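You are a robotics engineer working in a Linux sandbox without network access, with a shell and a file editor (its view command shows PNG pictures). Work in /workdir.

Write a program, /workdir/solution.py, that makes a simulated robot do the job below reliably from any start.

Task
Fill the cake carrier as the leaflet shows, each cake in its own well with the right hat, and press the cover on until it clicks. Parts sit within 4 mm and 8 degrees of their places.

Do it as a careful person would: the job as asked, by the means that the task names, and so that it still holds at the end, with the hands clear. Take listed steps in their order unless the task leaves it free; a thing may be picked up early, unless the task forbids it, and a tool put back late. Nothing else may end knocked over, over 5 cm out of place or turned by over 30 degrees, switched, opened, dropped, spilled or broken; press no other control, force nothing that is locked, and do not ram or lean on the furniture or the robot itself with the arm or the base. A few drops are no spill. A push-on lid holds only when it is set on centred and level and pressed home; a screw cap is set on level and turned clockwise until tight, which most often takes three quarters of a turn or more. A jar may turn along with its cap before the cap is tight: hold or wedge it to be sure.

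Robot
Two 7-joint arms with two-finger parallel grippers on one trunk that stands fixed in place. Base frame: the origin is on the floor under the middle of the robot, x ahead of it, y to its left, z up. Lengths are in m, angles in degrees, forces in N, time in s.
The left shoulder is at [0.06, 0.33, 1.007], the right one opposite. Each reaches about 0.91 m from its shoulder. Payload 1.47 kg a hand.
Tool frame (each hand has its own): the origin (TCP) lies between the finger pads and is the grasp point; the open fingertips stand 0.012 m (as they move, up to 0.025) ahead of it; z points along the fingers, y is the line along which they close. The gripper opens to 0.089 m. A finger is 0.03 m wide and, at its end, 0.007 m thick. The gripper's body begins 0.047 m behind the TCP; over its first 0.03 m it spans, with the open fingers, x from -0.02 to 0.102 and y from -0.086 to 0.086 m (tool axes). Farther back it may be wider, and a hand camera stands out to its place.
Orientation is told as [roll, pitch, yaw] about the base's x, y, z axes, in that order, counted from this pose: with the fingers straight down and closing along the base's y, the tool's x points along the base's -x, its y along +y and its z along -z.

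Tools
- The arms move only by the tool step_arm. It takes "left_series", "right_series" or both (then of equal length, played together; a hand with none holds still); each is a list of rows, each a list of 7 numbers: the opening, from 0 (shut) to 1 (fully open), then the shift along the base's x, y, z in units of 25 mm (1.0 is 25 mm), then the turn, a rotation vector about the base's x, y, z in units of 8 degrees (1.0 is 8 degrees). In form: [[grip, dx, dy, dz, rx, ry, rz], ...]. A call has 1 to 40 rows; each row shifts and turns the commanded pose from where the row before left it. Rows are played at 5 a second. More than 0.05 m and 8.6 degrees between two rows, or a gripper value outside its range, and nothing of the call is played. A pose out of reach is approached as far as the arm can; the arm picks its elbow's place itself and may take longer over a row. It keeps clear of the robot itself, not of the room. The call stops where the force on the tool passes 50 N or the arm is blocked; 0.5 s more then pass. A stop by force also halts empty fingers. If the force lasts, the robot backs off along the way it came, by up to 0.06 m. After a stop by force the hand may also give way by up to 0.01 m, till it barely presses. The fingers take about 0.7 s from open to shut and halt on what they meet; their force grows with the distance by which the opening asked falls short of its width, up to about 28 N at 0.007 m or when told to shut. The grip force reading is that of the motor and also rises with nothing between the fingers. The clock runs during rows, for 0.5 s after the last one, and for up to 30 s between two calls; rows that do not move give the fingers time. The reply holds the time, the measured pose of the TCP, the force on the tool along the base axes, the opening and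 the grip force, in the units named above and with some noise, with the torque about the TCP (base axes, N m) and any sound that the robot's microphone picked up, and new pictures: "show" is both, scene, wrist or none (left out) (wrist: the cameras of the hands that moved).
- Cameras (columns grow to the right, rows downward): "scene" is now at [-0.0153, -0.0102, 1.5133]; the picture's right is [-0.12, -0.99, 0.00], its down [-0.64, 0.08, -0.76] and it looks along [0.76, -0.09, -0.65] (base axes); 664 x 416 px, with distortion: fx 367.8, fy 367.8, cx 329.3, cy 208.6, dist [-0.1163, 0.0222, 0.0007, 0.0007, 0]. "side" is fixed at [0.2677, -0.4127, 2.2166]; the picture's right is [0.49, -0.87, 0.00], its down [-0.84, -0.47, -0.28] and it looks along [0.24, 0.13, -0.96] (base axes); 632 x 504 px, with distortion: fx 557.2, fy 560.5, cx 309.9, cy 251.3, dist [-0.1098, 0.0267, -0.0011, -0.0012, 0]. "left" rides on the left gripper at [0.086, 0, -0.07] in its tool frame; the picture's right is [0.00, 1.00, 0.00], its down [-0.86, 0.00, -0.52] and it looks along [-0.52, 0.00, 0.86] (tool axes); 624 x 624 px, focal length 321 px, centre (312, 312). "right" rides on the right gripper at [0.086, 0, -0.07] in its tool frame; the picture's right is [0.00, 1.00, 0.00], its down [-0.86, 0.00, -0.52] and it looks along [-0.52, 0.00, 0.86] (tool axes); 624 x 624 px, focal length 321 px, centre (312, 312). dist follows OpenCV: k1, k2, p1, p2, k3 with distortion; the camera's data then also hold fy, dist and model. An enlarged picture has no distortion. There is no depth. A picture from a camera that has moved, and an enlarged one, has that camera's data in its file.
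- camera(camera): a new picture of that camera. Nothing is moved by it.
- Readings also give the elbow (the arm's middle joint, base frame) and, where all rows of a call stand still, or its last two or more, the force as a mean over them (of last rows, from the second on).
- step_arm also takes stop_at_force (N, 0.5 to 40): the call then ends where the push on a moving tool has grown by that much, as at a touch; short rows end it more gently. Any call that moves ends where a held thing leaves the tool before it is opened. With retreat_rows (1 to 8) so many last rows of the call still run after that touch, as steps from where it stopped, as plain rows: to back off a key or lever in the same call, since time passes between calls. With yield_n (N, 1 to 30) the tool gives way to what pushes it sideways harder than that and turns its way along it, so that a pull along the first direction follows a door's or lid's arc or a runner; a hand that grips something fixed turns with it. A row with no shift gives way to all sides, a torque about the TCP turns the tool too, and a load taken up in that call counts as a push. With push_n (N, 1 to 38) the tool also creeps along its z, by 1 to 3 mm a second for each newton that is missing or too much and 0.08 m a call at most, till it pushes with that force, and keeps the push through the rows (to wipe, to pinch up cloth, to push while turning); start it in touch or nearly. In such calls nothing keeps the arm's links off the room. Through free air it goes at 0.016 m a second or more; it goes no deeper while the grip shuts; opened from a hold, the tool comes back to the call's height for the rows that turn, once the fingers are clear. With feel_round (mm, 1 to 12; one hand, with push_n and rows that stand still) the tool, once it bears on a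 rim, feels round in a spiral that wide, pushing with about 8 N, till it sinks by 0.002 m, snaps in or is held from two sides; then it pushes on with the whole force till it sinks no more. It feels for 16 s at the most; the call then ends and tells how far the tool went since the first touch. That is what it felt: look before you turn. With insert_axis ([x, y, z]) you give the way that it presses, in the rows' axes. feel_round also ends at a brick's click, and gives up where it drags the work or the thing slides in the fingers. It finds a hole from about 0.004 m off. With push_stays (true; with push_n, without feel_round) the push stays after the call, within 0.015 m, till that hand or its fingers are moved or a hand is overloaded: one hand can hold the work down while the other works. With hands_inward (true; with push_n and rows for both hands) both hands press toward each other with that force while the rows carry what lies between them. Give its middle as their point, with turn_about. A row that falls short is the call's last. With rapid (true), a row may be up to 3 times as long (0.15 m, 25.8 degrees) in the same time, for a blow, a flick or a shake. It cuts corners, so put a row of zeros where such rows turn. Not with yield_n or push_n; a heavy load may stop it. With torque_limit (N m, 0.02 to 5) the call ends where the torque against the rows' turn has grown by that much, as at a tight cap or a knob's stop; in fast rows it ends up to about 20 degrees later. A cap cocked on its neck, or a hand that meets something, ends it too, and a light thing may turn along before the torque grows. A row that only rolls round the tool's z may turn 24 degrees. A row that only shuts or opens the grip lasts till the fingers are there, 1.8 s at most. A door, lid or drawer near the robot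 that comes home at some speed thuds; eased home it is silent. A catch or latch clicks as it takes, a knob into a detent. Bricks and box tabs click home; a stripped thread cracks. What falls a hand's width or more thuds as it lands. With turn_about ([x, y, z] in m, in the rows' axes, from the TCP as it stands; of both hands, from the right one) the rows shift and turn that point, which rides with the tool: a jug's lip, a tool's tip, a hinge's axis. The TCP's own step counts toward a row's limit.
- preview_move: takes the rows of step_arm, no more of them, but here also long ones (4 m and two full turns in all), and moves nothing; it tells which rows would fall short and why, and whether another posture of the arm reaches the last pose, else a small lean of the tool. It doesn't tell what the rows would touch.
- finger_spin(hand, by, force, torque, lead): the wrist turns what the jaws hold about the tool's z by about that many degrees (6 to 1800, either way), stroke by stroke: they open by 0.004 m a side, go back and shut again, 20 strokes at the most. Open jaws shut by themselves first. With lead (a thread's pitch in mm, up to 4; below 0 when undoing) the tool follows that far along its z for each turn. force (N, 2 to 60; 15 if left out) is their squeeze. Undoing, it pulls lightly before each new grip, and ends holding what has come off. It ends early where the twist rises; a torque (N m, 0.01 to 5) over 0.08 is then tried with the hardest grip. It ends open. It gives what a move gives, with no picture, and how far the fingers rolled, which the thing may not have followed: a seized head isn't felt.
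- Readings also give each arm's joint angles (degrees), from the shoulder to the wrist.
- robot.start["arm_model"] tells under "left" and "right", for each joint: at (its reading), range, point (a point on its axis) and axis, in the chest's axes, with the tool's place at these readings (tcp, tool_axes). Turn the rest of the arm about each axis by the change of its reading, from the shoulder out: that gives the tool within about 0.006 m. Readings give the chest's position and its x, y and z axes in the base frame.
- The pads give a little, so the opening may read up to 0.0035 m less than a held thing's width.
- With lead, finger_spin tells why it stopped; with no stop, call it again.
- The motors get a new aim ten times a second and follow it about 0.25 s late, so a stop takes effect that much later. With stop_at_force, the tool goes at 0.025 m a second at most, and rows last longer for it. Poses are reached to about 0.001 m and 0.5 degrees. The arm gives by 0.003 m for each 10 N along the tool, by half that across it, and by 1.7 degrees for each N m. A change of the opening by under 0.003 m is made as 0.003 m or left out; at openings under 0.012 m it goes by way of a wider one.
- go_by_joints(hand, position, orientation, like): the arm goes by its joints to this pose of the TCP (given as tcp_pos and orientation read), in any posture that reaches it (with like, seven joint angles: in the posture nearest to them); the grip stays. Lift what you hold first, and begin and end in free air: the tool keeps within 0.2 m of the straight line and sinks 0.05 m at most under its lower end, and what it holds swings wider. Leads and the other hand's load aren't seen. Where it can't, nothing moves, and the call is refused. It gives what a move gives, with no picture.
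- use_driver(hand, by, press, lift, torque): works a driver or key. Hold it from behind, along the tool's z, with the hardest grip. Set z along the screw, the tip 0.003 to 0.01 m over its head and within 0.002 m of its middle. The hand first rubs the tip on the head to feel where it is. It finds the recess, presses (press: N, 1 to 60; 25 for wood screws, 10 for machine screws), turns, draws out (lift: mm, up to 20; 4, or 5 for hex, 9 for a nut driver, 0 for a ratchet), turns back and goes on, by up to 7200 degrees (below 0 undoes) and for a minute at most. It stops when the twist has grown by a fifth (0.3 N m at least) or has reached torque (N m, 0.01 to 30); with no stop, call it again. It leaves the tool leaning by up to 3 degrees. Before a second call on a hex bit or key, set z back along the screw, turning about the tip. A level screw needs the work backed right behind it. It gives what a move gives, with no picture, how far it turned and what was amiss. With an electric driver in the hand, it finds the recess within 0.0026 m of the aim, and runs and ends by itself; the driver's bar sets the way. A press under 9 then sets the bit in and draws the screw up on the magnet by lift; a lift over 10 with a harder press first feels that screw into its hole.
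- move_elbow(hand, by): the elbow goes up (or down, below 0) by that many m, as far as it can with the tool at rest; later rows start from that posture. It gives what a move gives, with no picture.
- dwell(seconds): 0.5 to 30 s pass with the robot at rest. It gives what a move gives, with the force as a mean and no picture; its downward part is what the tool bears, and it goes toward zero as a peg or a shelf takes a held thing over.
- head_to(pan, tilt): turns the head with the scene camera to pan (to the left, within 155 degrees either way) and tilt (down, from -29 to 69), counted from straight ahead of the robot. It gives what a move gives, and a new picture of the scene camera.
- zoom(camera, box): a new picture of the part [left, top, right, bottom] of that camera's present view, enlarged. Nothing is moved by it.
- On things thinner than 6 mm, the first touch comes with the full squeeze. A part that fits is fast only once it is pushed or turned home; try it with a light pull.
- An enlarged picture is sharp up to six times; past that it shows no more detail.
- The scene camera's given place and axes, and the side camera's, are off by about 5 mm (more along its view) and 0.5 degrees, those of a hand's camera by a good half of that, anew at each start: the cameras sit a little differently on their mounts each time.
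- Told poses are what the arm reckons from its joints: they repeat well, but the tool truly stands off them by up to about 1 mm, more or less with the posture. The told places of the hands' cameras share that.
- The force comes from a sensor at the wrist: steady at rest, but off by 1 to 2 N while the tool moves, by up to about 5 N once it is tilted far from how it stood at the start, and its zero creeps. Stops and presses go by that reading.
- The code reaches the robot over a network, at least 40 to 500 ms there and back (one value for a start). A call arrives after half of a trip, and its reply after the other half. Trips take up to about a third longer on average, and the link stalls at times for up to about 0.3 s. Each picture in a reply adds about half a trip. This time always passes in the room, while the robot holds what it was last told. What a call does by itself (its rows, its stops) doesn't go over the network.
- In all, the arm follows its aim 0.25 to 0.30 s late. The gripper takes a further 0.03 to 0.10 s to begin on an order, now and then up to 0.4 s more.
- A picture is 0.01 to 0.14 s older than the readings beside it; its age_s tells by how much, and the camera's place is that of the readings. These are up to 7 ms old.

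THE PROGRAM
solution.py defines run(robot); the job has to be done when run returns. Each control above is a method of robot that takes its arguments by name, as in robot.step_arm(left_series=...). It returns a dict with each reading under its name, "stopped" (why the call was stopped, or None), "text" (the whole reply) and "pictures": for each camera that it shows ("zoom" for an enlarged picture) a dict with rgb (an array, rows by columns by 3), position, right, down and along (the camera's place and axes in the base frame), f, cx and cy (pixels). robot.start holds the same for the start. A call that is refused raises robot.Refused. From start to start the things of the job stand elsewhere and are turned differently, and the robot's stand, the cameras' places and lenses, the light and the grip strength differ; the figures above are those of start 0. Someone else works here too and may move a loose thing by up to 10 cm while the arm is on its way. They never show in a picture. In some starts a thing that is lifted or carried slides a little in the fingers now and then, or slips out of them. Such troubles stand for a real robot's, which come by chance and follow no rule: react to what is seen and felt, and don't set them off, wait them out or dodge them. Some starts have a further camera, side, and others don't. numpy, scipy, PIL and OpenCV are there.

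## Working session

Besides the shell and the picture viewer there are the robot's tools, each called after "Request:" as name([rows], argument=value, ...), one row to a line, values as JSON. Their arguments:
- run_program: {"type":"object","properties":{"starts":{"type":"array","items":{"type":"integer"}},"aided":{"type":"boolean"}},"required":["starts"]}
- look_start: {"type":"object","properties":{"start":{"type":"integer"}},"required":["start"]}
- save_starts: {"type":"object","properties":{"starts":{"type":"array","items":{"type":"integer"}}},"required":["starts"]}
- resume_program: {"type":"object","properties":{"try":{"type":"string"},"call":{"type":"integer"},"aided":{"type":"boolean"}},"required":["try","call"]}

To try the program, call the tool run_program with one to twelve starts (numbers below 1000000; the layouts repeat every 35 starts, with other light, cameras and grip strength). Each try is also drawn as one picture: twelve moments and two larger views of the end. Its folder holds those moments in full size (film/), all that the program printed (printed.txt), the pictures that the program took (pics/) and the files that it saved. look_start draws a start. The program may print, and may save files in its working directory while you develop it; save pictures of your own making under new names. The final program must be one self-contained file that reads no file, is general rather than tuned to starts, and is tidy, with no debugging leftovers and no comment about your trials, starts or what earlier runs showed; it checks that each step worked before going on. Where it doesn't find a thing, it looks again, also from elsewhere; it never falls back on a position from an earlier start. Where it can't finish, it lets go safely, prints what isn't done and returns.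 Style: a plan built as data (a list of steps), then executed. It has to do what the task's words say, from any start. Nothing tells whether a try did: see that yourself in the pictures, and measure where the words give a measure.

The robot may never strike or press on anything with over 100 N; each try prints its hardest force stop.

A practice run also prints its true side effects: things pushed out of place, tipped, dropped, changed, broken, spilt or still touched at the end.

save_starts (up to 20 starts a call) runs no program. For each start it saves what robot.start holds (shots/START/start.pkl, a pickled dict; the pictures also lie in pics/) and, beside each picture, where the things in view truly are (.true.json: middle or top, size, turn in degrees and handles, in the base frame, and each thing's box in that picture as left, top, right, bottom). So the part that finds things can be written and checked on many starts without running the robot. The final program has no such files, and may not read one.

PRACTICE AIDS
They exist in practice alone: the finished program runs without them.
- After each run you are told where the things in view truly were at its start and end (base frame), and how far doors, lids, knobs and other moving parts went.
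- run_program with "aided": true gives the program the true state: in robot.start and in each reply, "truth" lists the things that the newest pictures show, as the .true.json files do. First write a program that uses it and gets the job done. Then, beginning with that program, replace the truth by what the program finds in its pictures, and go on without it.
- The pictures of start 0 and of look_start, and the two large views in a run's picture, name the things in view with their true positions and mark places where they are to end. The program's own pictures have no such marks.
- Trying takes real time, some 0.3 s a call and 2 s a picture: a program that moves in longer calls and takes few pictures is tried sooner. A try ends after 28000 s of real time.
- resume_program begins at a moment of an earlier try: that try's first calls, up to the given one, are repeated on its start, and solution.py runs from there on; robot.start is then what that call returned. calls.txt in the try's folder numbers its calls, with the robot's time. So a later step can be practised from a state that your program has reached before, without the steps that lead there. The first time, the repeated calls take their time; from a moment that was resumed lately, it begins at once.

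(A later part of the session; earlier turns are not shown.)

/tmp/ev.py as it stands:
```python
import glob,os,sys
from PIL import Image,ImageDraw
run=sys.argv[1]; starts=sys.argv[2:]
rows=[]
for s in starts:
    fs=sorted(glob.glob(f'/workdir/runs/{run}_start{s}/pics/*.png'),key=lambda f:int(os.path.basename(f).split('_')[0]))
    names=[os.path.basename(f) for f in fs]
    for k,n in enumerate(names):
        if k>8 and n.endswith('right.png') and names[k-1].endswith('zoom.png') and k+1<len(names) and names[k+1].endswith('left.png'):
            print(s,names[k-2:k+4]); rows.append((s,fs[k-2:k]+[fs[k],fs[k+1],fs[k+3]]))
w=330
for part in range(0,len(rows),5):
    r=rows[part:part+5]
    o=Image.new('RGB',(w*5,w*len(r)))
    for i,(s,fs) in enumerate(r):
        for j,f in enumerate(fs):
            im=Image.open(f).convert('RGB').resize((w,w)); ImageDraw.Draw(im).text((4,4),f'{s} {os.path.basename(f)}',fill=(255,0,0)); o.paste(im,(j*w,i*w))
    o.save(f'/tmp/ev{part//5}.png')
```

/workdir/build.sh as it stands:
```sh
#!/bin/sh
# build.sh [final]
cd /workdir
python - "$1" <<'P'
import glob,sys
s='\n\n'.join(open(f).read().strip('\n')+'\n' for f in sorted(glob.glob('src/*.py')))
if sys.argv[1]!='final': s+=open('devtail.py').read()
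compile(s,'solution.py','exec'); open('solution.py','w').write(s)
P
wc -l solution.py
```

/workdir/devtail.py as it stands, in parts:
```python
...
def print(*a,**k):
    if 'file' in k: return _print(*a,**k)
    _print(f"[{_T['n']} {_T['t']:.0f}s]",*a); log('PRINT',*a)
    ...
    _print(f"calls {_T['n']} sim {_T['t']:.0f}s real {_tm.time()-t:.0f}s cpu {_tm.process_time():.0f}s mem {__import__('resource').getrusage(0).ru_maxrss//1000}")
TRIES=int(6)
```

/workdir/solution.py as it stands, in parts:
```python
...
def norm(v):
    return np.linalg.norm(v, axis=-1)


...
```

```bash
cd /workdir && grep "^\[11[0-2] " runs/060_start18/log.txt | cut -c1-60; sed -n '106,118p' runs/060_start18/calls.txt
cat > exp9.py <<'P'
import numpy as np
def run(robot):
    def go(w,dz=0,n=1,rest=0,**k):
        r=robot.step_arm(left_series=[[w/.0888,0,0,dz/.025/n,0,0,0]]*n+[[w/.0888]+[0]*6]*rest,**k)
        p=np.array(r['left_tcp_pos']); s=''
        T=[t for t in r.get('truth') or [] if 'cake' in t['name']]
        if T and k:
            t=min(T,key=lambda t:np.linalg.norm(p-t['centre'])); s=f"{((t['centre']-p)*1000).round(0)} tilt {t['tilt']}"
        print(f"z {p[2]:.4f} w {r['left_width']} F {r['left_finger_force']}",s,str(r['stopped'] or '')[:60]); return r
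    go(.045,rest=2,show='wrist')
    for _ in range(8):
        if go(.045,.01,show='wrist')['stopped']: break
    go(.045,rest=10,show='wrist')
P
cp exp9.py solution.py
```

```text
[110 251s]   lower short 0.8 xy [ 0. -0.] ang 0.5 F [0.2 0.1
[112 255s]   ! step_arm stopped in row 8 (left hand): the he
106 240.4 s step_arm
107 240.9 s zoom
108 242.3 s step_arm
109 245.4 s step_arm
110 250.7 s step_arm
111 252.4 s step_arm
112 254.7 s step_arm
113 255.8 s step_arm
114 257.4 s step_arm
115 259.2 s step_arm
116 260.9 s step_arm
117 262.7 s step_arm
118 264.4 s step_arm
```

Request:
resume_program(try="060_start18", call=110, aided=true)

```text
start 18: the program ran to its end; ended at 259 s after 4 calls; force stops 0; side effects: none; picture: runs/061_start18/film.png
truly, at the start (base frame, m): teal carrier base middle [0.529, 0.039, 0.751], turned -84.0 degrees; white six well insert middle [0.553, 0.309, 0.761], turned 87.0 degrees; lemon bite cake middle [0.404, 0.35, 0.767], turned -87.0 degrees; blue hat pick middle [0.518, -0.452, 0.75], turned -173.0 degrees; red velvet bite cake middle [0.307, 0.472, 0.767], turned 122.0 degrees; green hat pick middle [0.495, -0.254, 0.752], turned -63.0 degrees; chocolate bite cake middle [0.4, 0.482, 0.767], turned 86.0 degrees; pink hat pick middle [0.497, -0.219, 0.75], turned -128.0 degrees; chocolate bite cake middle [0.408, 0.262, 0.767], turned -87.0 degrees; pink hat pick middle [0.312, 0.059, 0.751], turned 60.0 degrees; red velvet bite cake middle [0.308, 0.195, 0.765], turned -113.0 degrees; green hat pick middle [0.339, -0.421, 0.758], turned -10.0 degrees; lemon bite cake middle [0.322, 0.346, 0.767], turned -87.0 degrees; blue hat pick middle [0.408, -0.147, 0.751], turned 86.0 degrees; clear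 carrier cover middle [0.649, -0.239, 0.811], turned -9.0 degrees; small baking sheet middle [0.363, 0.348, 0.742], turned -87.0 degrees
truly, at the end (base frame, m): teal carrier base middle [0.53, 0.039, 0.751], turned -84.0 degrees; white six well insert middle [0.53, 0.039, 0.765], turned 97.0 degrees; lemon bite cake middle [0.579, -0.032, 0.767], turned -118.0 degrees; blue hat pick middle [0.518, -0.452, 0.75], turned -173.0 degrees; red velvet bite cake middle [0.307, 0.472, 0.767], turned 122.0 degrees; green hat pick middle [0.495, -0.254, 0.752], turned -63.0 degrees; chocolate bite cake middle [0.4, 0.482, 0.767], turned 86.0 degrees; pink hat pick middle [0.497, -0.219, 0.75], turned -128.0 degrees; chocolate bite cake middle [0.408, 0.262, 0.767], turned -87.0 degrees; pink hat pick middle [0.312, 0.059, 0.751], turned 60.0 degrees; red velvet bite cake middle [0.309, 0.195, 0.765], turned -115.0 degrees; green hat pick middle [0.339, -0.421, 0.758], turned -10.0 degrees; lemon bite cake middle [0.322, 0.346, 0.767], turned -87.0 degrees; blue hat pick middle [0.408, -0.147, 0.751], turned 86.0 degrees; clear carrier cover middle [0.649, -0.239, 0.811], turned -9.0 degrees; small baking sheet middle [0.363, 0.348, 0.742], turned -87.0 degrees
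z 0.7891 w 0.0468 F 2.6 [  1.   3. -24.] tilt 7 
z 0.7985 w 0.0418 F 16.1 [  0.   2. -24.] tilt 7 
z 0.8065 w 0.0461 F 0.1 [  1.   2. -41.] tilt 7 stopped in row 1 (left hand): the held thing left the tool; 
z 0.8064 w 0.0461 F 0.0 [  1.   2. -41.] tilt 7
```

```bash
cd /workdir && ./build.sh final && md5sum solution.py /tmp/final_v3.py
```

```text
1991 solution.py
cd533476259dfd8f51c84c6d2bbd4261  solution.py
cd533476259dfd8f51c84c6d2bbd4261  /tmp/final_v3.py
```

Request:
run_program(starts=[1412,1413,1414,1415,1416,1417,1418,1419,1420,1421,1422,1423])

```text
start 1412: the program ran to its end; ended at 884 s after 472 calls; force stops 0; side effects: none; picture: runs/062_start1412/film.png
truly, at the start (base frame, m): teal carrier base middle [0.689, 0.001, 0.751], turned -83.0 degrees; white six well insert middle [0.762, 0.345, 0.761], turned -91.0 degrees; lemon bite cake middle [0.6, 0.287, 0.767], turned -83.0 degrees; blue hat pick middle [0.524, 0.085, 0.751], turned -2.0 degrees; red velvet bite cake middle [0.484, 0.355, 0.767], turned -11.0 degrees; green hat pick middle [0.519, -0.173, 0.75], turned -169.0 degrees; chocolate bite cake middle [0.601, 0.418, 0.767], turned 16.0 degrees; pink hat pick middle [0.571, -0.129, 0.751], turned -101.0 degrees; chocolate bite cake middle [0.631, 0.183, 0.767], turned -107.0 degrees; pink hat pick middle [0.496, -0.008, 0.75], turned 63.0 degrees; red velvet bite cake middle [0.508, 0.181, 0.767], turned -15.0 degrees; green hat pick middle [0.885, 0.083, 0.75], turned -69.0 degrees; lemon bite cake middle [0.475, 0.261, 0.765], turned -5.0 degrees; blue hat pick middle [0.829, -0.128, 0.75], turned 119.0 degrees; clear carrier cover middle [0.822, -0.358, 0.811], turned 116.0 degrees; pick block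 middle [0.616, -0.31, 0.752], turned -83.0 degrees
truly, at the end (base frame, m): teal carrier base middle [0.693, 0.001, 0.751], turned -82.0 degrees; white six well insert middle [0.693, 0.001, 0.765], turned -82.0 degrees; lemon bite cake middle [0.744, -0.07, 0.767], turned -106.0 degrees; blue hat pick middle [0.643, 0.07, 0.806], turned -109.0 degrees; red velvet bite cake middle [0.655, -0.005, 0.767], turned -14.0 degrees; green hat pick middle [0.734, 0.007, 0.806], turned -169.0 degrees; chocolate bite cake middle [0.665, -0.08, 0.767], turned -32.0 degrees; pink hat pick middle [0.665, -0.079, 0.806], turned 6.0 degrees; chocolate bite cake middle [0.723, 0.081, 0.767], turned -138.0 degrees; pink hat pick middle [0.724, 0.082, 0.806], turned -71.0 degrees; red velvet bite cake middle [0.734, 0.007, 0.767], turned 9.0 degrees; green hat pick middle [0.655, -0.005, 0.806], turned 51.0 degrees; lemon bite cake middle [0.644, 0.07, 0.767], turned 41.0 degrees; blue hat pick middle [0.744, -0.07, 0.806], turned -76.0 degrees; clear carrier cover middle [0.693, 0.001, 0.815], turned -82.0 degrees; pick block middle [0.616, -0.31, 0.752], turned -83.0 degrees
the insert slipped out of the fingers
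The carrier is filled and its cover has clicked home.

start 1413: the program ran to its end; ended at 991 s after 568 calls; force stops 0; side effects: none; picture: runs/062_start1413/film.png
truly, at the start (base frame, m): teal carrier base middle [0.61, -0.169, 0.751], turned -99.0 degrees; white six well insert middle [0.699, 0.091, 0.761], turned -93.0 degrees; lemon bite cake middle [0.57, 0.116, 0.767], turned -75.0 degrees; blue hat pick middle [0.402, -0.426, 0.76], turned -100.0 degrees; red velvet bite cake middle [0.458, 0.264, 0.767], turned 154.0 degrees; green hat pick middle [0.406, -0.203, 0.75], turned 11.0 degrees; chocolate bite cake middle [0.56, 0.219, 0.767], turned -95.0 degrees; pink hat pick middle [0.659, -0.638, 0.751], turned -100.0 degrees; chocolate bite cake middle [0.543, 0.044, 0.767], turned -95.0 degrees; pink hat pick middle [0.502, -0.387, 0.751], turned -7.0 degrees; red velvet bite cake middle [0.424, 0.002, 0.766], turned 105.0 degrees; green hat pick middle [0.536, -0.655, 0.751], turned 15.0 degrees; lemon bite cake middle [0.47, 0.139, 0.767], turned -95.0 degrees; blue hat pick middle [0.408, -0.355, 0.759], turned -108.0 degrees; clear carrier cover middle [0.612, -0.477, 0.811], turned -96.0 degrees; small baking sheet middle [0.511, 0.135, 0.742], turned -95.0 degrees
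truly, at the end (base frame, m): teal carrier base middle [0.614, -0.169, 0.751], turned -99.0 degrees; white six well insert middle [0.614, -0.17, 0.765], turned -99.0 degrees; lemon bite cake middle [0.642, -0.252, 0.767], turned -169.0 degrees; blue hat pick middle [0.588, -0.089, 0.806], turned -65.0 degrees; red velvet bite cake middle [0.575, -0.164, 0.767], turned 149.0 degrees; green hat pick middle [0.654, -0.177, 0.806], turned -93.0 degrees; chocolate bite cake middle [0.667, -0.103, 0.767], turned -140.0 degrees; pink hat pick middle [0.667, -0.103, 0.806], turned -48.0 degrees; chocolate bite cake middle [0.563, -0.24, 0.767], turned -159.0 degrees; pink hat pick middle [0.563, -0.24, 0.806], turned -51.0 degrees; red velvet bite cake middle [0.655, -0.178, 0.767], turned 42.0 degrees; green hat pick middle [0.576, -0.165, 0.806], turned -105.0 degrees; lemon bite cake middle [0.588, -0.089, 0.767], turned -59.0 degrees; blue hat pick middle [0.642, -0.253, 0.806], turned -115.0 degrees; clear carrier cover middle [0.614, -0.169, 0.815], turned 81.0 degrees; pick block middle [0.441, -0.456, 0.752], turned -95.0 degrees
the cover is not where it was
the green hat does not go into its place
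The carrier is filled and its cover has clicked home.

start 1414: the program ran to its end; ended at 872 s after 469 calls; force stops 0; side effects: none; picture: runs/062_start1414/film.png
truly, at the start (base frame, m): teal carrier base middle [0.7, -0.044, 0.751], turned -86.0 degrees; white six well insert middle [0.794, 0.303, 0.761], turned -88.0 degrees; lemon bite cake middle [0.655, 0.261, 0.767], turned -89.0 degrees; blue hat pick middle [0.742, -0.463, 0.75], turned -171.0 degrees; red velvet bite cake middle [0.542, 0.364, 0.767], turned 121.0 degrees; green hat pick middle [0.752, -0.566, 0.75], turned 49.0 degrees; chocolate bite cake middle [0.653, 0.349, 0.767], turned -89.0 degrees; pink hat pick middle [0.556, -0.303, 0.75], turned -129.0 degrees; chocolate bite cake middle [0.666, 0.176, 0.767], turned 112.0 degrees; pink hat pick middle [0.643, -0.556, 0.75], turned -170.0 degrees; red velvet bite cake middle [0.583, 0.138, 0.767], turned 13.0 degrees; green hat pick middle [0.585, -0.107, 0.75], turned -30.0 degrees; lemon bite cake middle [0.573, 0.26, 0.767], turned -89.0 degrees; blue hat pick middle [0.584, -0.178, 0.751], turned -33.0 degrees; clear carrier cover middle [0.89, -0.378, 0.811], turned -37.0 degrees; pick block middle [0.631, -0.338, 0.752], turned -86.0 degrees
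truly, at the end (base frame, m): teal carrier base middle [0.7, -0.043, 0.751], turned -86.0 degrees; white six well insert middle [0.701, -0.042, 0.765], turned -86.0 degrees; lemon bite cake middle [0.656, 0.032, 0.767], turned -40.0 degrees; blue hat pick middle [0.746, -0.116, 0.806], turned 5.0 degrees; red velvet bite cake middle [0.662, -0.045, 0.767], turned 108.0 degrees; green hat pick middle [0.74, -0.039, 0.806], turned 16.0 degrees; chocolate bite cake middle [0.736, 0.036, 0.767], turned -133.0 degrees; pink hat pick middle [0.735, 0.036, 0.806], turned -173.0 degrees; chocolate bite cake middle [0.666, -0.121, 0.767], turned 95.0 degrees; pink hat pick middle [0.666, -0.121, 0.806], turned -95.0 degrees; red velvet bite cake middle [0.741, -0.039, 0.767], turned -21.0 degrees; green hat pick middle [0.662, -0.045, 0.806], turned -44.0 degrees; lemon bite cake middle [0.746, -0.116, 0.767], turned -117.0 degrees; blue hat pick middle [0.657, 0.031, 0.806], turned -102.0 degrees; clear carrier cover middle [0.7, -0.043, 0.815], turned 94.0 degrees; pick block middle [0.631, -0.338, 0.752], turned -86.0 degrees
The carrier is filled and its cover has clicked home.

start 1415: the program ran to its end; ended at 938 s after 504 calls; force stops 0; side effects: none; picture: runs/062_start1415/film.png
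truly, at the start (base frame, m): teal carrier base middle [0.652, -0.135, 0.751], turned -91.0 degrees; white six well insert middle [0.772, 0.172, 0.761], turned -88.0 degrees; lemon bite cake middle [0.629, 0.164, 0.767], turned -91.0 degrees; blue hat pick middle [0.755, -0.185, 0.757], turned 105.0 degrees; red velvet bite cake middle [0.529, 0.265, 0.767], turned 152.0 degrees; green hat pick middle [0.493, -0.542, 0.751], turned 2.0 degrees; chocolate bite cake middle [0.614, 0.254, 0.767], turned 0.0 degrees; pink hat pick middle [0.705, -0.311, 0.751], turned 81.0 degrees; chocolate bite cake middle [0.627, 0.076, 0.767], turned -91.0 degrees; pink hat pick middle [0.464, -0.477, 0.75], turned 6.0 degrees; red velvet bite cake middle [0.528, 0.064, 0.767], turned 48.0 degrees; green hat pick middle [0.618, -0.641, 0.751], turned -49.0 degrees; lemon bite cake middle [0.521, 0.162, 0.767], turned -179.0 degrees; blue hat pick middle [0.515, -0.096, 0.75], turned -18.0 degrees; clear carrier cover middle [0.774, -0.529, 0.811], turned -37.0 degrees; pick block middle [0.55, -0.443, 0.752], turned -92.0 degrees
truly, at the end (base frame, m): teal carrier base middle [0.653, -0.133, 0.751], turned -91.0 degrees; white six well insert middle [0.653, -0.132, 0.765], turned -91.0 degrees; lemon bite cake middle [0.692, -0.21, 0.767], turned -102.0 degrees; blue hat pick middle [0.614, -0.055, 0.806], turned -76.0 degrees; red velvet bite cake middle [0.613, -0.133, 0.767], turned 143.0 degrees; green hat pick middle [0.613, -0.133, 0.806], turned -23.0 degrees; chocolate bite cake middle [0.695, -0.058, 0.767], turned -39.0 degrees; pink hat pick middle [0.612, -0.208, 0.806], turned -49.0 degrees; chocolate bite cake middle [0.612, -0.208, 0.767], turned -163.0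 degrees; pink hat pick middle [0.695, -0.058, 0.806], turned -87.0 degrees; red velvet bite cake middle [0.693, -0.133, 0.767], turned 14.0 degrees; green hat pick middle [0.693, -0.134, 0.806], turned -57.0 degrees; lemon bite cake middle [0.614, -0.055, 0.767], turned 169.0 degrees; blue hat pick middle [0.692, -0.209, 0.806], turned -86.0 degrees; clear carrier cover middle [0.653, -0.133, 0.815], turned 89.0 degrees; pick block middle [0.55, -0.443, 0.752], turned -92.0 degrees
The carrier is filled and its cover has clicked home.

start 1416: the program ran to its end; ended at 809 s after 461 calls; force stops 0; side effects: none; picture: runs/062_start1416/film.png
truly, at the start (base frame, m): teal carrier base middle [0.629, -0.12, 0.751], turned 2.0 degrees; white six well insert middle [0.726, 0.159, 0.761], turned -92.0 degrees; lemon bite cake middle [0.578, 0.191, 0.767], turned -101.0 degrees; blue hat pick middle [0.389, -0.367, 0.75], turned -57.0 degrees; red velvet bite cake middle [0.504, 0.409, 0.763], turned -146.0 degrees; green hat pick middle [0.595, -0.334, 0.75], turned -33.0 degrees; chocolate bite cake middle [0.73, 0.387, 0.763], turned -33.0 degrees; pink hat pick middle [0.379, -0.513, 0.751], turned -160.0 degrees; chocolate bite cake middle [0.545, 0.092, 0.767], turned -99.0 degrees; pink hat pick middle [0.586, -0.24, 0.75], turned -61.0 degrees; red velvet bite cake middle [0.455, 0.125, 0.767], turned 88.0 degrees; green hat pick middle [0.431, -0.054, 0.75], turned 150.0 degrees; lemon bite cake middle [0.477, 0.191, 0.767], turned -99.0 degrees; blue hat pick middle [0.466, -0.182, 0.75], turned 155.0 degrees; clear carrier cover middle [0.735, -0.456, 0.811], turned 98.0 degrees; small baking sheet middle [0.518, 0.185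, 0.742], turned -99.0 degrees
truly, at the end (base frame, m): teal carrier base middle [0.632, -0.117, 0.751], turned 2.0 degrees; white six well insert middle [0.632, -0.116, 0.765], turned -178.0 degrees; lemon bite cake middle [0.708, -0.074, 0.767], turned -127.0 degrees; blue hat pick middle [0.709, -0.074, 0.806], turned -18.0 degrees; red velvet bite cake middle [0.632, -0.077, 0.767], turned 141.0 degrees; green hat pick middle [0.635, -0.156, 0.806], turned -26.0 degrees; chocolate bite cake middle [0.556, -0.08, 0.767], turned -93.0 degrees; pink hat pick middle [0.712, -0.153, 0.806], turned -62.0 degrees; chocolate bite cake middle [0.711, -0.153, 0.767], turned -85.0 degrees; pink hat pick middle [0.556, -0.08, 0.806], turned -66.0 degrees; red velvet bite cake middle [0.634, -0.156, 0.767], turned 115.0 degrees; green hat pick middle [0.632, -0.078, 0.806], turned -122.0 degrees; lemon bite cake middle [0.559, -0.16, 0.767], turned -106.0 degrees; blue hat pick middle [0.56, -0.16, 0.806], turned 7.0 degrees; clear carrier cover middle [0.632, -0.117, 0.815], turned -178.0 degrees; pick block middle [0.456, -0.395, 0.752], turned -96.0 degrees
The carrier is filled and its cover has clicked home.

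start 1417: the program ran to its end; ended at 1658 s after 929 calls; force stops 0; side effects: none; picture: runs/062_start1417/film.png
truly, at the start (base frame, m): teal carrier base middle [0.717, -0.179, 0.751], turned 92.0 degrees; white six well insert middle [0.796, 0.117, 0.761], turned -91.0 degrees; lemon bite cake middle [0.648, 0.153, 0.767], turned -93.0 degrees; blue hat pick middle [0.49, -0.36, 0.751], turned 112.0 degrees; red velvet bite cake middle [0.554, 0.267, 0.767], turned -95.0 degrees; green hat pick middle [0.555, -0.298, 0.751], turned 152.0 degrees; chocolate bite cake middle [0.635, 0.259, 0.767], turned -122.0 degrees; pink hat pick middle [0.615, -0.588, 0.78], turned 163.0 degrees; chocolate bite cake middle [0.659, 0.037, 0.767], turned 142.0 degrees; pink hat pick middle [0.521, -0.638, 0.751], turned -125.0 degrees; red velvet bite cake middle [0.55, 0.038, 0.767], turned 23.0 degrees; green hat pick middle [0.561, -0.248, 0.75], turned 38.0 degrees; lemon bite cake middle [0.53, 0.155, 0.766], turned 68.0 degrees; blue hat pick middle [0.599, -0.446, 0.78], turned 1.0 degrees; clear carrier cover middle [0.843, -0.502, 0.811], turned 161.0 degrees; pick block middle [0.6, -0.471, 0.752], turned -87.0 degrees
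truly, at the end (base frame, m): teal carrier base middle [0.724, -0.18, 0.751], turned 91.0 degrees; white six well insert middle [0.724, -0.18, 0.765], turned -89.0 degrees; lemon bite cake middle [0.766, -0.256, 0.767], turned 170.0 degrees; blue hat pick middle [0.681, -0.106, 0.806], turned -55.0 degrees; red velvet bite cake middle [0.684, -0.182, 0.767], turned -102.0 degrees; green hat pick middle [0.764, -0.181, 0.806], turned -31.0 degrees; chocolate bite cake middle [0.761, -0.104, 0.767], turned -162.0 degrees; pink hat pick middle [0.686, -0.258, 0.806], turned 141.0 degrees; chocolate bite cake middle [0.686, -0.258, 0.767], turned 63.0 degrees; pink hat pick middle [0.761, -0.105, 0.806], turned -137.0 degrees; red velvet bite cake middle [0.764, -0.18, 0.767], turned 10.0 degrees; green hat pick middle [0.683, -0.182, 0.806], turned 40.0 degrees; lemon bite cake middle [0.682, -0.106, 0.767], turned 72.0 degrees; blue hat pick middle [0.766, -0.257, 0.806], turned 27.0 degrees; clear carrier cover middle [0.843, -0.502, 0.811], turned 161.0 degrees; small baking sheet middle [0.607, 0.155, 0.742], turned -93.0 degrees
the insert is not where it was
there is no way to take the pink hat
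the pink hat is not where it was
the pink hat is not where it was
the pink hat is not where it was
there is no way to take the block
there is no way to take the block
there is no way to take the block
there is no way to take the block
there is no way to take the block
there is no way to take the block
there is no way to take the block
there is no way to take the block
there is no way to take the block
Not in place: cover

start 1418: the program ran to its end; ended at 912 s after 467 calls; force stops 0; side effects: none; picture: runs/062_start1418/film.png
truly, at the start (base frame, m): teal carrier base middle [0.529, 0.039, 0.751], turned -84.0 degrees; white six well insert middle [0.553, 0.309, 0.761], turned 87.0 degrees; lemon bite cake middle [0.404, 0.35, 0.767], turned -87.0 degrees; blue hat pick middle [0.518, -0.452, 0.75], turned -173.0 degrees; red velvet bite cake middle [0.307, 0.472, 0.767], turned 122.0 degrees; green hat pick middle [0.495, -0.254, 0.752], turned -63.0 degrees; chocolate bite cake middle [0.4, 0.482, 0.767], turned 86.0 degrees; pink hat pick middle [0.497, -0.219, 0.75], turned -128.0 degrees; chocolate bite cake middle [0.408, 0.262, 0.767], turned -87.0 degrees; pink hat pick middle [0.312, 0.059, 0.751], turned 60.0 degrees; red velvet bite cake middle [0.308, 0.195, 0.765], turned -113.0 degrees; green hat pick middle [0.339, -0.421, 0.758], turned -10.0 degrees; lemon bite cake middle [0.322, 0.346, 0.767], turned -87.0 degrees; blue hat pick middle [0.408, -0.147, 0.751], turned 86.0 degrees; clear carrier cover middle [0.649, -0.239, 0.811], turned -9.0 degrees; pick block middle [0.349, -0.259, 0.752], turned -90.0 degrees
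truly, at the end (base frame, m): teal carrier base middle [0.531, 0.041, 0.751], turned -84.0 degrees; white six well insert middle [0.531, 0.041, 0.765], turned 96.0 degrees; lemon bite cake middle [0.58, -0.031, 0.767], turned -130.0 degrees; blue hat pick middle [0.484, 0.112, 0.806], turned -50.0 degrees; red velvet bite cake middle [0.493, 0.037, 0.767], turned 74.0 degrees; green hat pick middle [0.493, 0.036, 0.806], turned 28.0 degrees; chocolate bite cake middle [0.499, -0.039, 0.767], turned 32.0 degrees; pink hat pick middle [0.5, -0.04, 0.806], turned -69.0 degrees; chocolate bite cake middle [0.564, 0.12, 0.767], turned -122.0 degrees; pink hat pick middle [0.564, 0.119, 0.806], turned -40.0 degrees; red velvet bite cake middle [0.572, 0.045, 0.767], turned -165.0 degrees; green hat pick middle [0.573, 0.046, 0.806], turned -50.0 degrees; lemon bite cake middle [0.484, 0.112, 0.767], turned -130.0 degrees; blue hat pick middle [0.58, -0.031, 0.806], turned -120.0 degrees; clear carrier cover middle [0.531, 0.041, 0.815], turned 96.0 degrees; small baking sheet middle [0.363, 0.348, 0.742], turned -87.0 degrees
The carrier is filled and its cover has clicked home.

start 1419: the program ran to its end; ended at 1157 s after 555 calls; force stops 0; side effects: none; picture: runs/062_start1419/film.png
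truly, at the start (base frame, m): teal carrier base middle [0.688, -0.081, 0.751], turned -87.0 degrees; white six well insert middle [0.789, 0.203, 0.761], turned -89.0 degrees; lemon bite cake middle [0.614, 0.246, 0.767], turned -83.0 degrees; blue hat pick middle [0.497, -0.396, 0.75], turned 84.0 degrees; red velvet bite cake middle [0.523, 0.323, 0.767], turned -83.0 degrees; green hat pick middle [0.869, -0.161, 0.751], turned -77.0 degrees; chocolate bite cake middle [0.604, 0.333, 0.767], turned -83.0 degrees; pink hat pick middle [0.521, -0.305, 0.758], turned 115.0 degrees; chocolate bite cake middle [0.615, 0.165, 0.767], turned 43.0 degrees; pink hat pick middle [0.571, -0.594, 0.75], turned -103.0 degrees; red velvet bite cake middle [0.507, 0.011, 0.763], turned 10.0 degrees; green hat pick middle [0.521, -0.025, 0.751], turned -40.0 degrees; lemon bite cake middle [0.533, 0.236, 0.767], turned -83.0 degrees; blue hat pick middle [0.511, -0.089, 0.75], turned 38.0 degrees; clear carrier cover middle [0.712, -0.423, 0.811], turned -81.0 degrees; pick block middle [0.568, -0.398, 0.752], turned -90.0 degrees
truly, at the end (base frame, m): teal carrier base middle [0.69, -0.08, 0.751], turned -86.0 degrees; white six well insert middle [0.69, -0.081, 0.765], turned -86.0 degrees; lemon bite cake middle [0.646, -0.008, 0.767], turned -53.0 degrees; blue hat pick middle [0.646, -0.008, 0.806], turned -43.0 degrees; red velvet bite cake middle [0.651, -0.084, 0.767], turned -17.0 degrees; green hat pick middle [0.651, -0.084, 0.806], turned -53.0 degrees; chocolate bite cake middle [0.725, -0.003, 0.767], turned -129.0 degrees; pink hat pick middle [0.726, -0.003, 0.806], turned 125.0 degrees; chocolate bite cake middle [0.655, -0.16, 0.767], turned 43.0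 degrees; pink hat pick middle [0.656, -0.161, 0.806], turned -87.0 degrees; red velvet bite cake middle [0.729, -0.079, 0.767], turned -74.0 degrees; green hat pick middle [0.73, -0.079, 0.806], turned -129.0 degrees; lemon bite cake middle [0.735, -0.155, 0.767], turned -109.0 degrees; blue hat pick middle [0.735, -0.155, 0.806], turned -92.0 degrees; clear carrier cover middle [0.69, -0.08, 0.815], turned 94.0 degrees; small baking sheet middle [0.574, 0.241, 0.742], turned -83.0 degrees
the chocolate cake slipped out of the fingers
the grip on the red velvet cake missed
The carrier is filled and its cover has clicked home.

start 1420: the program ran to its end; ended at 1486 s after 690 calls; force stops 0; side effects: none; picture: runs/062_start1420/film.png
truly, at the start (base frame, m): teal carrier base middle [0.679, 0.032, 0.751], turned 175.0 degrees; white six well insert middle [0.748, 0.305, 0.761], turned -90.0 degrees; lemon bite cake middle [0.592, 0.295, 0.767], turned -86.0 degrees; blue hat pick middle [0.714, -0.157, 0.751], turned -118.0 degrees; red velvet bite cake middle [0.473, 0.407, 0.767], turned 76.0 degrees; green hat pick middle [0.692, -0.447, 0.75], turned 25.0 degrees; chocolate bite cake middle [0.598, 0.426, 0.767], turned 12.0 degrees; pink hat pick middle [0.664, -0.15, 0.75], turned -88.0 degrees; chocolate bite cake middle [0.581, 0.226, 0.767], turned 4.0 degrees; pink hat pick middle [0.574, -0.493, 0.751], turned 51.0 degrees; red velvet bite cake middle [0.502, 0.198, 0.767], turned -34.0 degrees; green hat pick middle [0.555, -0.289, 0.78], turned -170.0 degrees; lemon bite cake middle [0.51, 0.29, 0.767], turned -86.0 degrees; blue hat pick middle [0.484, -0.478, 0.751], turned -84.0 degrees; clear carrier cover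 middle [0.726, -0.31, 0.811], turned -12.0 degrees; pick block middle [0.543, -0.311, 0.752], turned -89.0 degrees
truly, at the end (base frame, m): teal carrier base middle [0.681, 0.033, 0.751], turned 175.0 degrees; white six well insert middle [0.681, 0.034, 0.765], turned 175.0 degrees; lemon bite cake middle [0.76, 0.066, 0.767], turned -130.0 degrees; blue hat pick middle [0.602, -0.001, 0.806], turned -132.0 degrees; red velvet bite cake middle [0.678, -0.007, 0.767], turned -8.0 degrees; green hat pick middle [0.684, 0.072, 0.806], turned 42.0 degrees; chocolate bite cake middle [0.609, 0.079, 0.767], turned 14.0 degrees; pink hat pick middle [0.609, 0.079, 0.806], turned -104.0 degrees; chocolate bite cake middle [0.754, -0.014, 0.767], turned 18.0 degrees; pink hat pick middle [0.754, -0.014, 0.806], turned -62.0 degrees; red velvet bite cake middle [0.684, 0.072, 0.767], turned -106.0 degrees; green hat pick middle [0.678, -0.007, 0.806], turned -42.0 degrees; lemon bite cake middle [0.602, -0.001, 0.767], turned -111.0 degrees; blue hat pick middle [0.76, 0.065, 0.806], turned -122.0 degrees; clear carrier cover middle [0.681, 0.033, 0.815], turned -5.0 degrees; small baking sheet middle [0.551, 0.292, 0.742], turned -86.0 degrees
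the green hat does not go into its place
The carrier is filled and its cover has clicked home.

start 1421: the program ran to its end; ended at 856 s after 498 calls; force stops 0; side effects: none; picture: runs/062_start1421/film.png
truly, at the start (base frame, m): teal carrier base middle [0.568, 0.007, 0.751], turned -88.0 degrees; white six well insert middle [0.641, 0.317, 0.761], turned -86.0 degrees; lemon bite cake middle [0.504, 0.299, 0.767], turned -132.0 degrees; blue hat pick middle [0.643, -0.471, 0.751], turned -140.0 degrees; red velvet bite cake middle [0.386, 0.447, 0.766], turned -98.0 degrees; green hat pick middle [0.43, -0.216, 0.757], turned 12.0 degrees; chocolate bite cake middle [0.501, 0.425, 0.767], turned 88.0 degrees; pink hat pick middle [0.408, -0.193, 0.751], turned 173.0 degrees; chocolate bite cake middle [0.489, 0.208, 0.767], turned 103.0 degrees; pink hat pick middle [0.518, -0.183, 0.758], turned 161.0 degrees; red velvet bite cake middle [0.389, 0.153, 0.765], turned -30.0 degrees; green hat pick middle [0.593, -0.462, 0.75], turned -32.0 degrees; lemon bite cake middle [0.414, 0.307, 0.767], turned -87.0 degrees; blue hat pick middle [0.565, -0.195, 0.751], turned 72.0 degrees; clear carrier cover middle [0.814, -0.31, 0.811], turned -36.0 degrees; pick block middle [0.479, -0.285, 0.752], turned -86.0 degrees
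truly, at the end (base frame, m): teal carrier base middle [0.568, 0.006, 0.751], turned -88.0 degrees; white six well insert middle [0.569, 0.006, 0.765], turned -88.0 degrees; lemon bite cake middle [0.611, -0.069, 0.767], turned -179.0 degrees; blue hat pick middle [0.611, -0.07, 0.806], turned -74.0 degrees; red velvet bite cake middle [0.609, 0.006, 0.767], turned -143.0 degrees; green hat pick middle [0.53, 0.006, 0.806], turned 26.0 degrees; chocolate bite cake middle [0.531, -0.072, 0.767], turned 51.0 degrees; pink hat pick middle [0.531, -0.073, 0.806], turned -70.0 degrees; chocolate bite cake middle [0.606, 0.083, 0.767], turned 72.0 degrees; pink hat pick middle [0.606, 0.083, 0.806], turned -68.0 degrees; red velvet bite cake middle [0.53, 0.005, 0.767], turned -84.0 degrees; green hat pick middle [0.609, 0.006, 0.806], turned -124.0 degrees; lemon bite cake middle [0.527, 0.08, 0.767], turned -70.0 degrees; blue hat pick middle [0.527, 0.079, 0.806], turned -113.0 degrees; clear carrier cover middle [0.568, 0.006, 0.815], turned 92.0 degrees; pick block middle [0.479, -0.285, 0.752], turned -86.0 degrees
The carrier is filled and its cover has clicked home.

start 1422: the program ran to its end; ended at 915 s after 489 calls; force stops 0; side effects: none; picture: runs/062_start1422/film.png
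truly, at the start (base frame, m): teal carrier base middle [0.586, -0.135, 0.751], turned 3.0 degrees; white six well insert middle [0.672, 0.163, 0.761], turned -93.0 degrees; lemon bite cake middle [0.519, 0.162, 0.767], turned -95.0 degrees; blue hat pick middle [0.378, -0.179, 0.751], turned -20.0 degrees; red velvet bite cake middle [0.449, 0.367, 0.763], turned -159.0 degrees; green hat pick middle [0.466, -0.323, 0.751], turned -70.0 degrees; chocolate bite cake middle [0.546, 0.271, 0.767], turned -109.0 degrees; pink hat pick middle [0.556, -0.461, 0.751], turned 52.0 degrees; chocolate bite cake middle [0.511, 0.074, 0.767], turned -95.0 degrees; pink hat pick middle [0.443, -0.494, 0.75], turned 48.0 degrees; red velvet bite cake middle [0.431, 0.049, 0.767], turned -85.0 degrees; green hat pick middle [0.519, -0.345, 0.75], turned 120.0 degrees; lemon bite cake middle [0.411, 0.159, 0.767], turned 154.0 degrees; blue hat pick middle [0.474, -0.436, 0.751], turned 45.0 degrees; clear carrier cover middle [0.711, -0.465, 0.811], turned -5.0 degrees; pick block middle [0.396, -0.412, 0.752], turned -97.0 degrees
truly, at the end (base frame, m): teal carrier base middle [0.589, -0.132, 0.751], turned 3.0 degrees; white six well insert middle [0.589, -0.131, 0.765], turned -177.0 degrees; lemon bite cake middle [0.664, -0.088, 0.767], turned -125.0 degrees; blue hat pick middle [0.664, -0.089, 0.806], turned -101.0 degrees; red velvet bite cake middle [0.588, -0.093, 0.767], turned 108.0 degrees; green hat pick middle [0.588, -0.092, 0.806], turned 42.0 degrees; chocolate bite cake middle [0.511, -0.096, 0.767], turned 162.0 degrees; pink hat pick middle [0.511, -0.096, 0.806], turned 20.0 degrees; chocolate bite cake middle [0.667, -0.167, 0.767], turned -163.0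 degrees; pink hat pick middle [0.667, -0.167, 0.806], turned -81.0 degrees; red velvet bite cake middle [0.591, -0.171, 0.767], turned 154.0 degrees; green hat pick middle [0.592, -0.171, 0.806], turned -45.0 degrees; lemon bite cake middle [0.516, -0.175, 0.767], turned 161.0 degrees; blue hat pick middle [0.516, -0.175, 0.806], turned -55.0 degrees; clear carrier cover middle [0.589, -0.132, 0.815], turned 3.0 degrees; pick block middle [0.396, -0.412, 0.752], turned -97.0 degrees
The carrier is filled and its cover has clicked home.

start 1423: the program ran to its end; ended at 1052 s after 523 calls; force stops 0; side effects: none; picture: runs/062_start1423/film.png
truly, at the start (base frame, m): teal carrier base middle [0.59, 0.056, 0.751], turned -3.0 degrees; white six well insert middle [0.64, 0.289, 0.761], turned -93.0 degrees; lemon bite cake middle [0.51, 0.32, 0.767], turned -93.0 degrees; blue hat pick middle [0.385, -0.586, 0.75], turned 163.0 degrees; red velvet bite cake middle [0.411, 0.471, 0.766], turned -49.0 degrees; green hat pick middle [0.42, -0.462, 0.76], turned -3.0 degrees; chocolate bite cake middle [0.532, 0.469, 0.765], turned -179.0 degrees; pink hat pick middle [0.376, -0.289, 0.75], turned 23.0 degrees; chocolate bite cake middle [0.506, 0.232, 0.767], turned -93.0 degrees; pink hat pick middle [0.642, -0.106, 0.751], turned -100.0 degrees; red velvet bite cake middle [0.419, 0.194, 0.767], turned 103.0 degrees; green hat pick middle [0.571, -0.051, 0.75], turned -106.0 degrees; lemon bite cake middle [0.429, 0.324, 0.767], turned -93.0 degrees; blue hat pick middle [0.348, -0.39, 0.75], turned 47.0 degrees; clear carrier cover middle [0.7, -0.317, 0.811], turned -32.0 degrees; pick block middle [0.423, -0.305, 0.752],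 turned -93.0 degrees
truly, at the end (base frame, m): teal carrier base middle [0.593, 0.06, 0.751], turned -2.0 degrees; white six well insert middle [0.593, 0.06, 0.765], turned 177.0 degrees; lemon bite cake middle [0.672, 0.097, 0.767], turned -89.0 degrees; blue hat pick middle [0.672, 0.097, 0.806], turned 7.0 degrees; red velvet bite cake middle [0.592, 0.019, 0.767], turned -154.0 degrees; green hat pick middle [0.595, 0.099, 0.806], turned -19.0 degrees; chocolate bite cake middle [0.668, 0.016, 0.767], turned 117.0 degrees; pink hat pick middle [0.52, 0.104, 0.806], turned 43.0 degrees; chocolate bite cake middle [0.52, 0.104, 0.767], turned -66.0 degrees; pink hat pick middle [0.669, 0.016, 0.806], turned -38.0 degrees; red velvet bite cake middle [0.596, 0.099, 0.767], turned 36.0 degrees; green hat pick middle [0.593, 0.019, 0.806], turned -4.0 degrees; lemon bite cake middle [0.516, 0.023, 0.767], turned -112.0 degrees; blue hat pick middle [0.516, 0.023, 0.806], turned 26.0 degrees; clear carrier cover middle [0.593, 0.06, 0.815], turned -3.0 degrees; small baking sheet middle [0.47, 0.322, 0.742], turned -93.0 degrees
the grip on the chocolate cake missed
The carrier is filled and its cover has clicked home.
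```

View /workdir/runs/062_start1417/film.png

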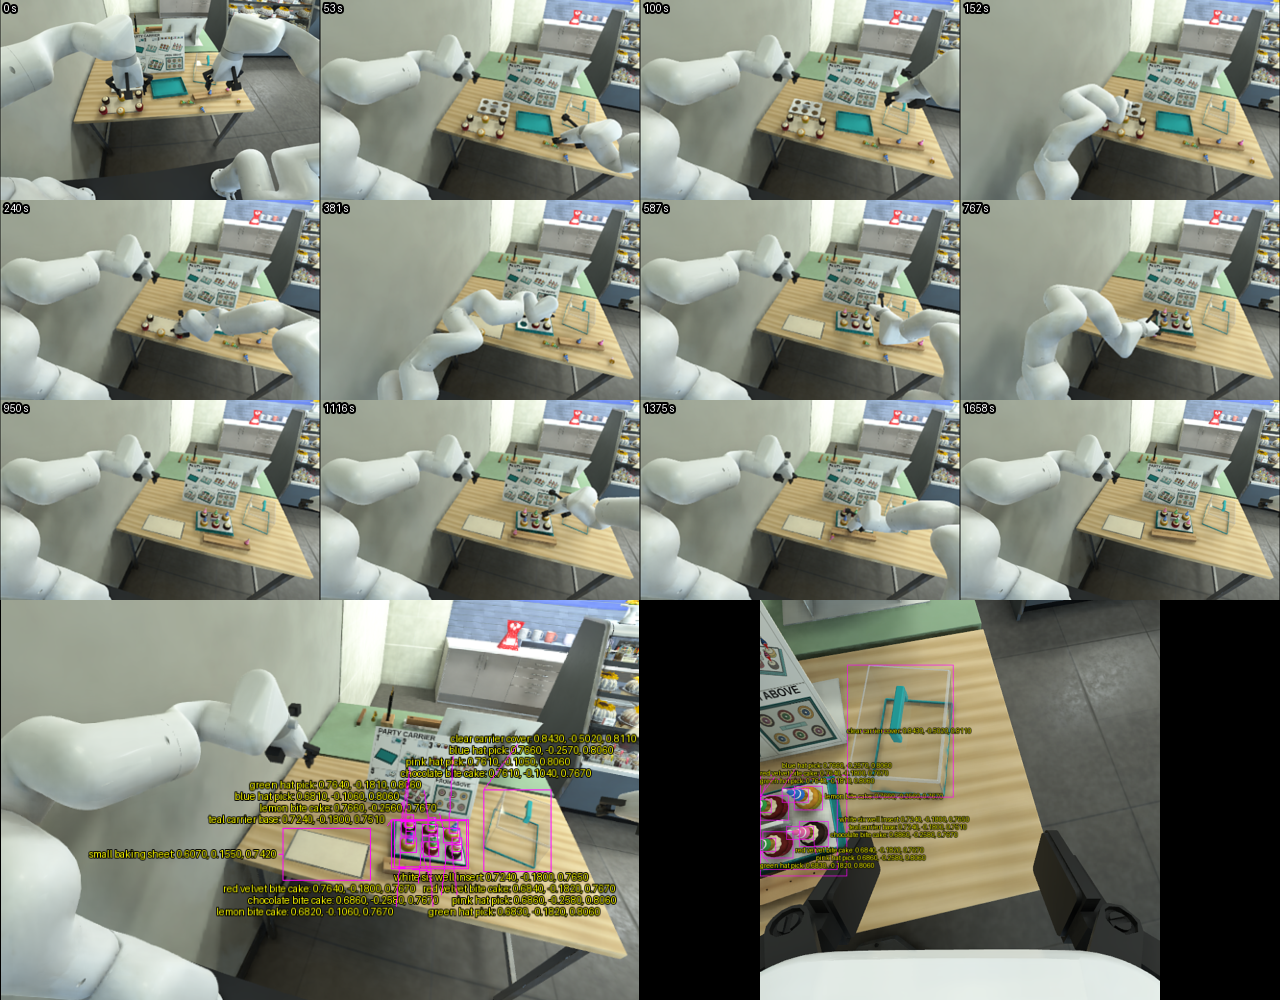

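```bash
cd /workdir; python /tmp/ev.py 062 1417 | cut -c1-120; cat dd.py
```

```text
1417 ['047_zoom.png', '057_zoom.png', '062_right.png', '064_left.png', '067_left.png', '071_right.png']
1417 ['548_zoom.png', '570_zoom.png', '580_right.png', '582_left.png', '584_left.png', '587_right.png']
1417 ['627_zoom.png', '651_zoom.png', '658_right.png', '660_left.png', '662_left.png', '665_right.png']
1417 ['688_zoom.png', '710_zoom.png', '718_right.png', '720_left.png', '722_left.png', '725_right.png']
1417 ['791_zoom.png', '812_zoom.png', '821_right.png', '823_left.png', '825_left.png', '828_right.png']
1417 ['881_zoom.png', '885_zoom.png', '887_right.png', '889_left.png', '891_left.png', '894_right.png']
1417 ['894_right.png', '897_zoom.png', '900_right.png', '902_left.png', '905_left.png', '908_right.png']
1417 ['908_right.png', '911_zoom.png', '914_right.png', '916_left.png', '918_left.png', '921_right.png']
1417 ['921_right.png', '924_zoom.png', '927_right.png', '929_left.png', '931_left.png', '934_right.png']
1417 ['934_right.png', '937_zoom.png', '940_right.png', '942_left.png', '944_left.png', '947_right.png']
1417 ['947_right.png', '950_zoom.png', '953_right.png', '955_left.png', '957_left.png', '961_right.png']
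1417 ['961_right.png', '964_zoom.png', '967_right.png', '969_left.png', '971_left.png', '974_right.png']
1417 ['974_right.png', '977_zoom.png', '980_right.png', '982_left.png', '984_left.png', '987_right.png']
import pickle,glob,time,sys,os
import numpy as np, cv2
np.set_printoptions(precision=4,suppress=True,linewidth=170)
for _f in sorted(glob.glob('/workdir/src/*.py')): exec(compile(open(_f).read(),_f,'exec'))
exec(open('/workdir/dl.py').read().replace('    import __main__ as M\n','').replace('M.View','View2').replace('M.',''))
def pads(w,P=(0.0072,0.015,0.0015,0)):
    th,xw,ch,dz=P; tip=tip_ahead(w)+dz; h=w/2
    side=np.array([(-xw,h,tip-.034),(-xw,h,tip-ch),(-xw+ch,h,tip),(xw-ch,h,tip),(xw,h+.002,tip-.0004),(xw,h+th,tip-.0004),(xw,h+th,tip-.016)])
    return [Edge('dark',side*(1,s,1)) for s in(1,-1)]
_V=View
def View2(pic,g,c=np.eye(4)):
    v=_V(pic,g); v.pose=c@v.pose; return v
def cal(d,hand,tags=('insert','base','hat','cover','cake','s0','s1','s2','s3')):
    vs=[]
    for sh in d['shots']:
        if sh['hand']==hand and sh['tag'] in tags: vs.append(View2(sh['pic'],wood_gains(sh['pic']),inverse(sh['pose']))); w=sh['width']
    return fit(vs,pads(w),np.eye(4),(.004,.004,.004,.3,.3,.3),reaches=(.01,.006,.003,.0015,.001))[0]
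def prep(d,bias=(-.00125,0,.00205)):
    C={h:cal(d,h)@shift(*bias) for h in('left','right')}
    G={h:np.mean([wood_gains(sh['pic']) for sh in d['shots'] if sh['hand']==h and sh['tag'][0]=='s'],0) for h in C}
    for sh in d['shots']:
        T=sh['pose']; v=sh['v']=View2(sh['pic'],G[sh['hand']],T@inverse(C[sh['hand']])@inverse(T))
        w=sh['width']/2; tip=tip_ahead(2*w)
        for s in(1,-1):
            v.hide(apply(T,grid((-.017,.017),(s*(w-.001),s*(w+.014)),(tip+.001,tip-.05))))
            v.hide(apply(T,np.vstack([grid((-.017,.022),(s*(w+.001),s*(w+.03)),tip-.037),grid((-.017,.022),(s*.012,s*.1),-.058)])))
        v.hide(apply(T,grid((-.03,.027),(-.1,.1),(-.046,-.06))))
def load(only=None):
    D=fixed(only)
    for d in D.values(): prep(d)
    return D
def tpose(t): return planar(*t['centre'][:2],t['yaw'],t['centre'][2]-t['size'][2]/2)
def views(d,*tags): return [x['v'] for x in d['shots'] if x['tag'] in tags]
def truths(d,name): return [t for t in d['truth'] if name in t['name']]
def over(v,P,rad,items,size=380,gain=1.0):
    """items: (edges,pose,col)"""
    P=np.array(P,float); im=np.ascontiguousarray(np.clip(crop(v,v.rgb*gain,P,rad,size),0,255).astype(np.uint8))
    u=v.project(P); k=rad*v.focal[0]/norm(P-v.eye)
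    for E,p,col in items:
        for e in E:
            pts,_=e.trace(v,p)
            if len(pts):
                for x in (v.project(apply(p,pts))-u)*size/2/k+size/2: cv2.circle(im,(int(x[0]),int(x[1])),0,col,-1)
    return im
SURVEYS=[0,1,2,3,5,6,7,8,9,11,12,13,14,18]
def each(L=SURVEYS):
    for s in L: yield s,load((s,))[s]
def lv(f):
    d=pickle.load(open(f,'rb')); v=View.__new__(View); v.rgb=d['rgb'].astype(np.float32); v.pose=d['pose']; v.tool=d['tool']; v.focal=d['focal']; v.centre=d['centre']; v.open=d['open'].astype(np.float32); v.dist=None; v.maps={}
    return v,Thing(*d['thing']),d['truth']
class FakeRobot:
    class Refused(Exception): pass
    def __init__(s,start): s.start=start
def state(f):
    d=pickle.load(open(f,'rb')); st=d['start'] or pickle.load(open(sorted(glob.glob(os.path.dirname(f)+'/*insert.pkl'))[0],'rb'))['start']
    job=Job(FakeRobot(st)); job.room.table=d['table']; job.room.things=[Thing(*t) for t in d['things']]; job.room.found={'cover','leaflet'}; job.base=next(t for t in job.room.things if t.kind=='base')
    for n,h in job.hands.items():
        h.home=d['homes'][n]; h.q=d['joints'][n]
    for k,c,host,seat,th in d['plan']:
        job.plan.append(Step(k,c,job.plan[host] if host is not None else None,seat,job.room.things[th] if th is not None else None))
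    job.base=job.plan[0].thing
    return job
def truth(s):
    import json
    T={}
    for f in glob.glob(f'shots/{s}/pics/*.true.json')+glob.glob(f'shots/{s}/*.true.json'):
        d=json.load(open(f)); d=d if isinstance(d,list) else d.get('things',d)
        for t in d: T[t['name'],tuple(t['centre'])]=t
    return list(T.values())
```

```bash
cd /workdir && ./build.sh && sed -i 's/^TRIES=int(6)/TRIES=int(5)/' solution.py
```

```text
2099 solution.py
```

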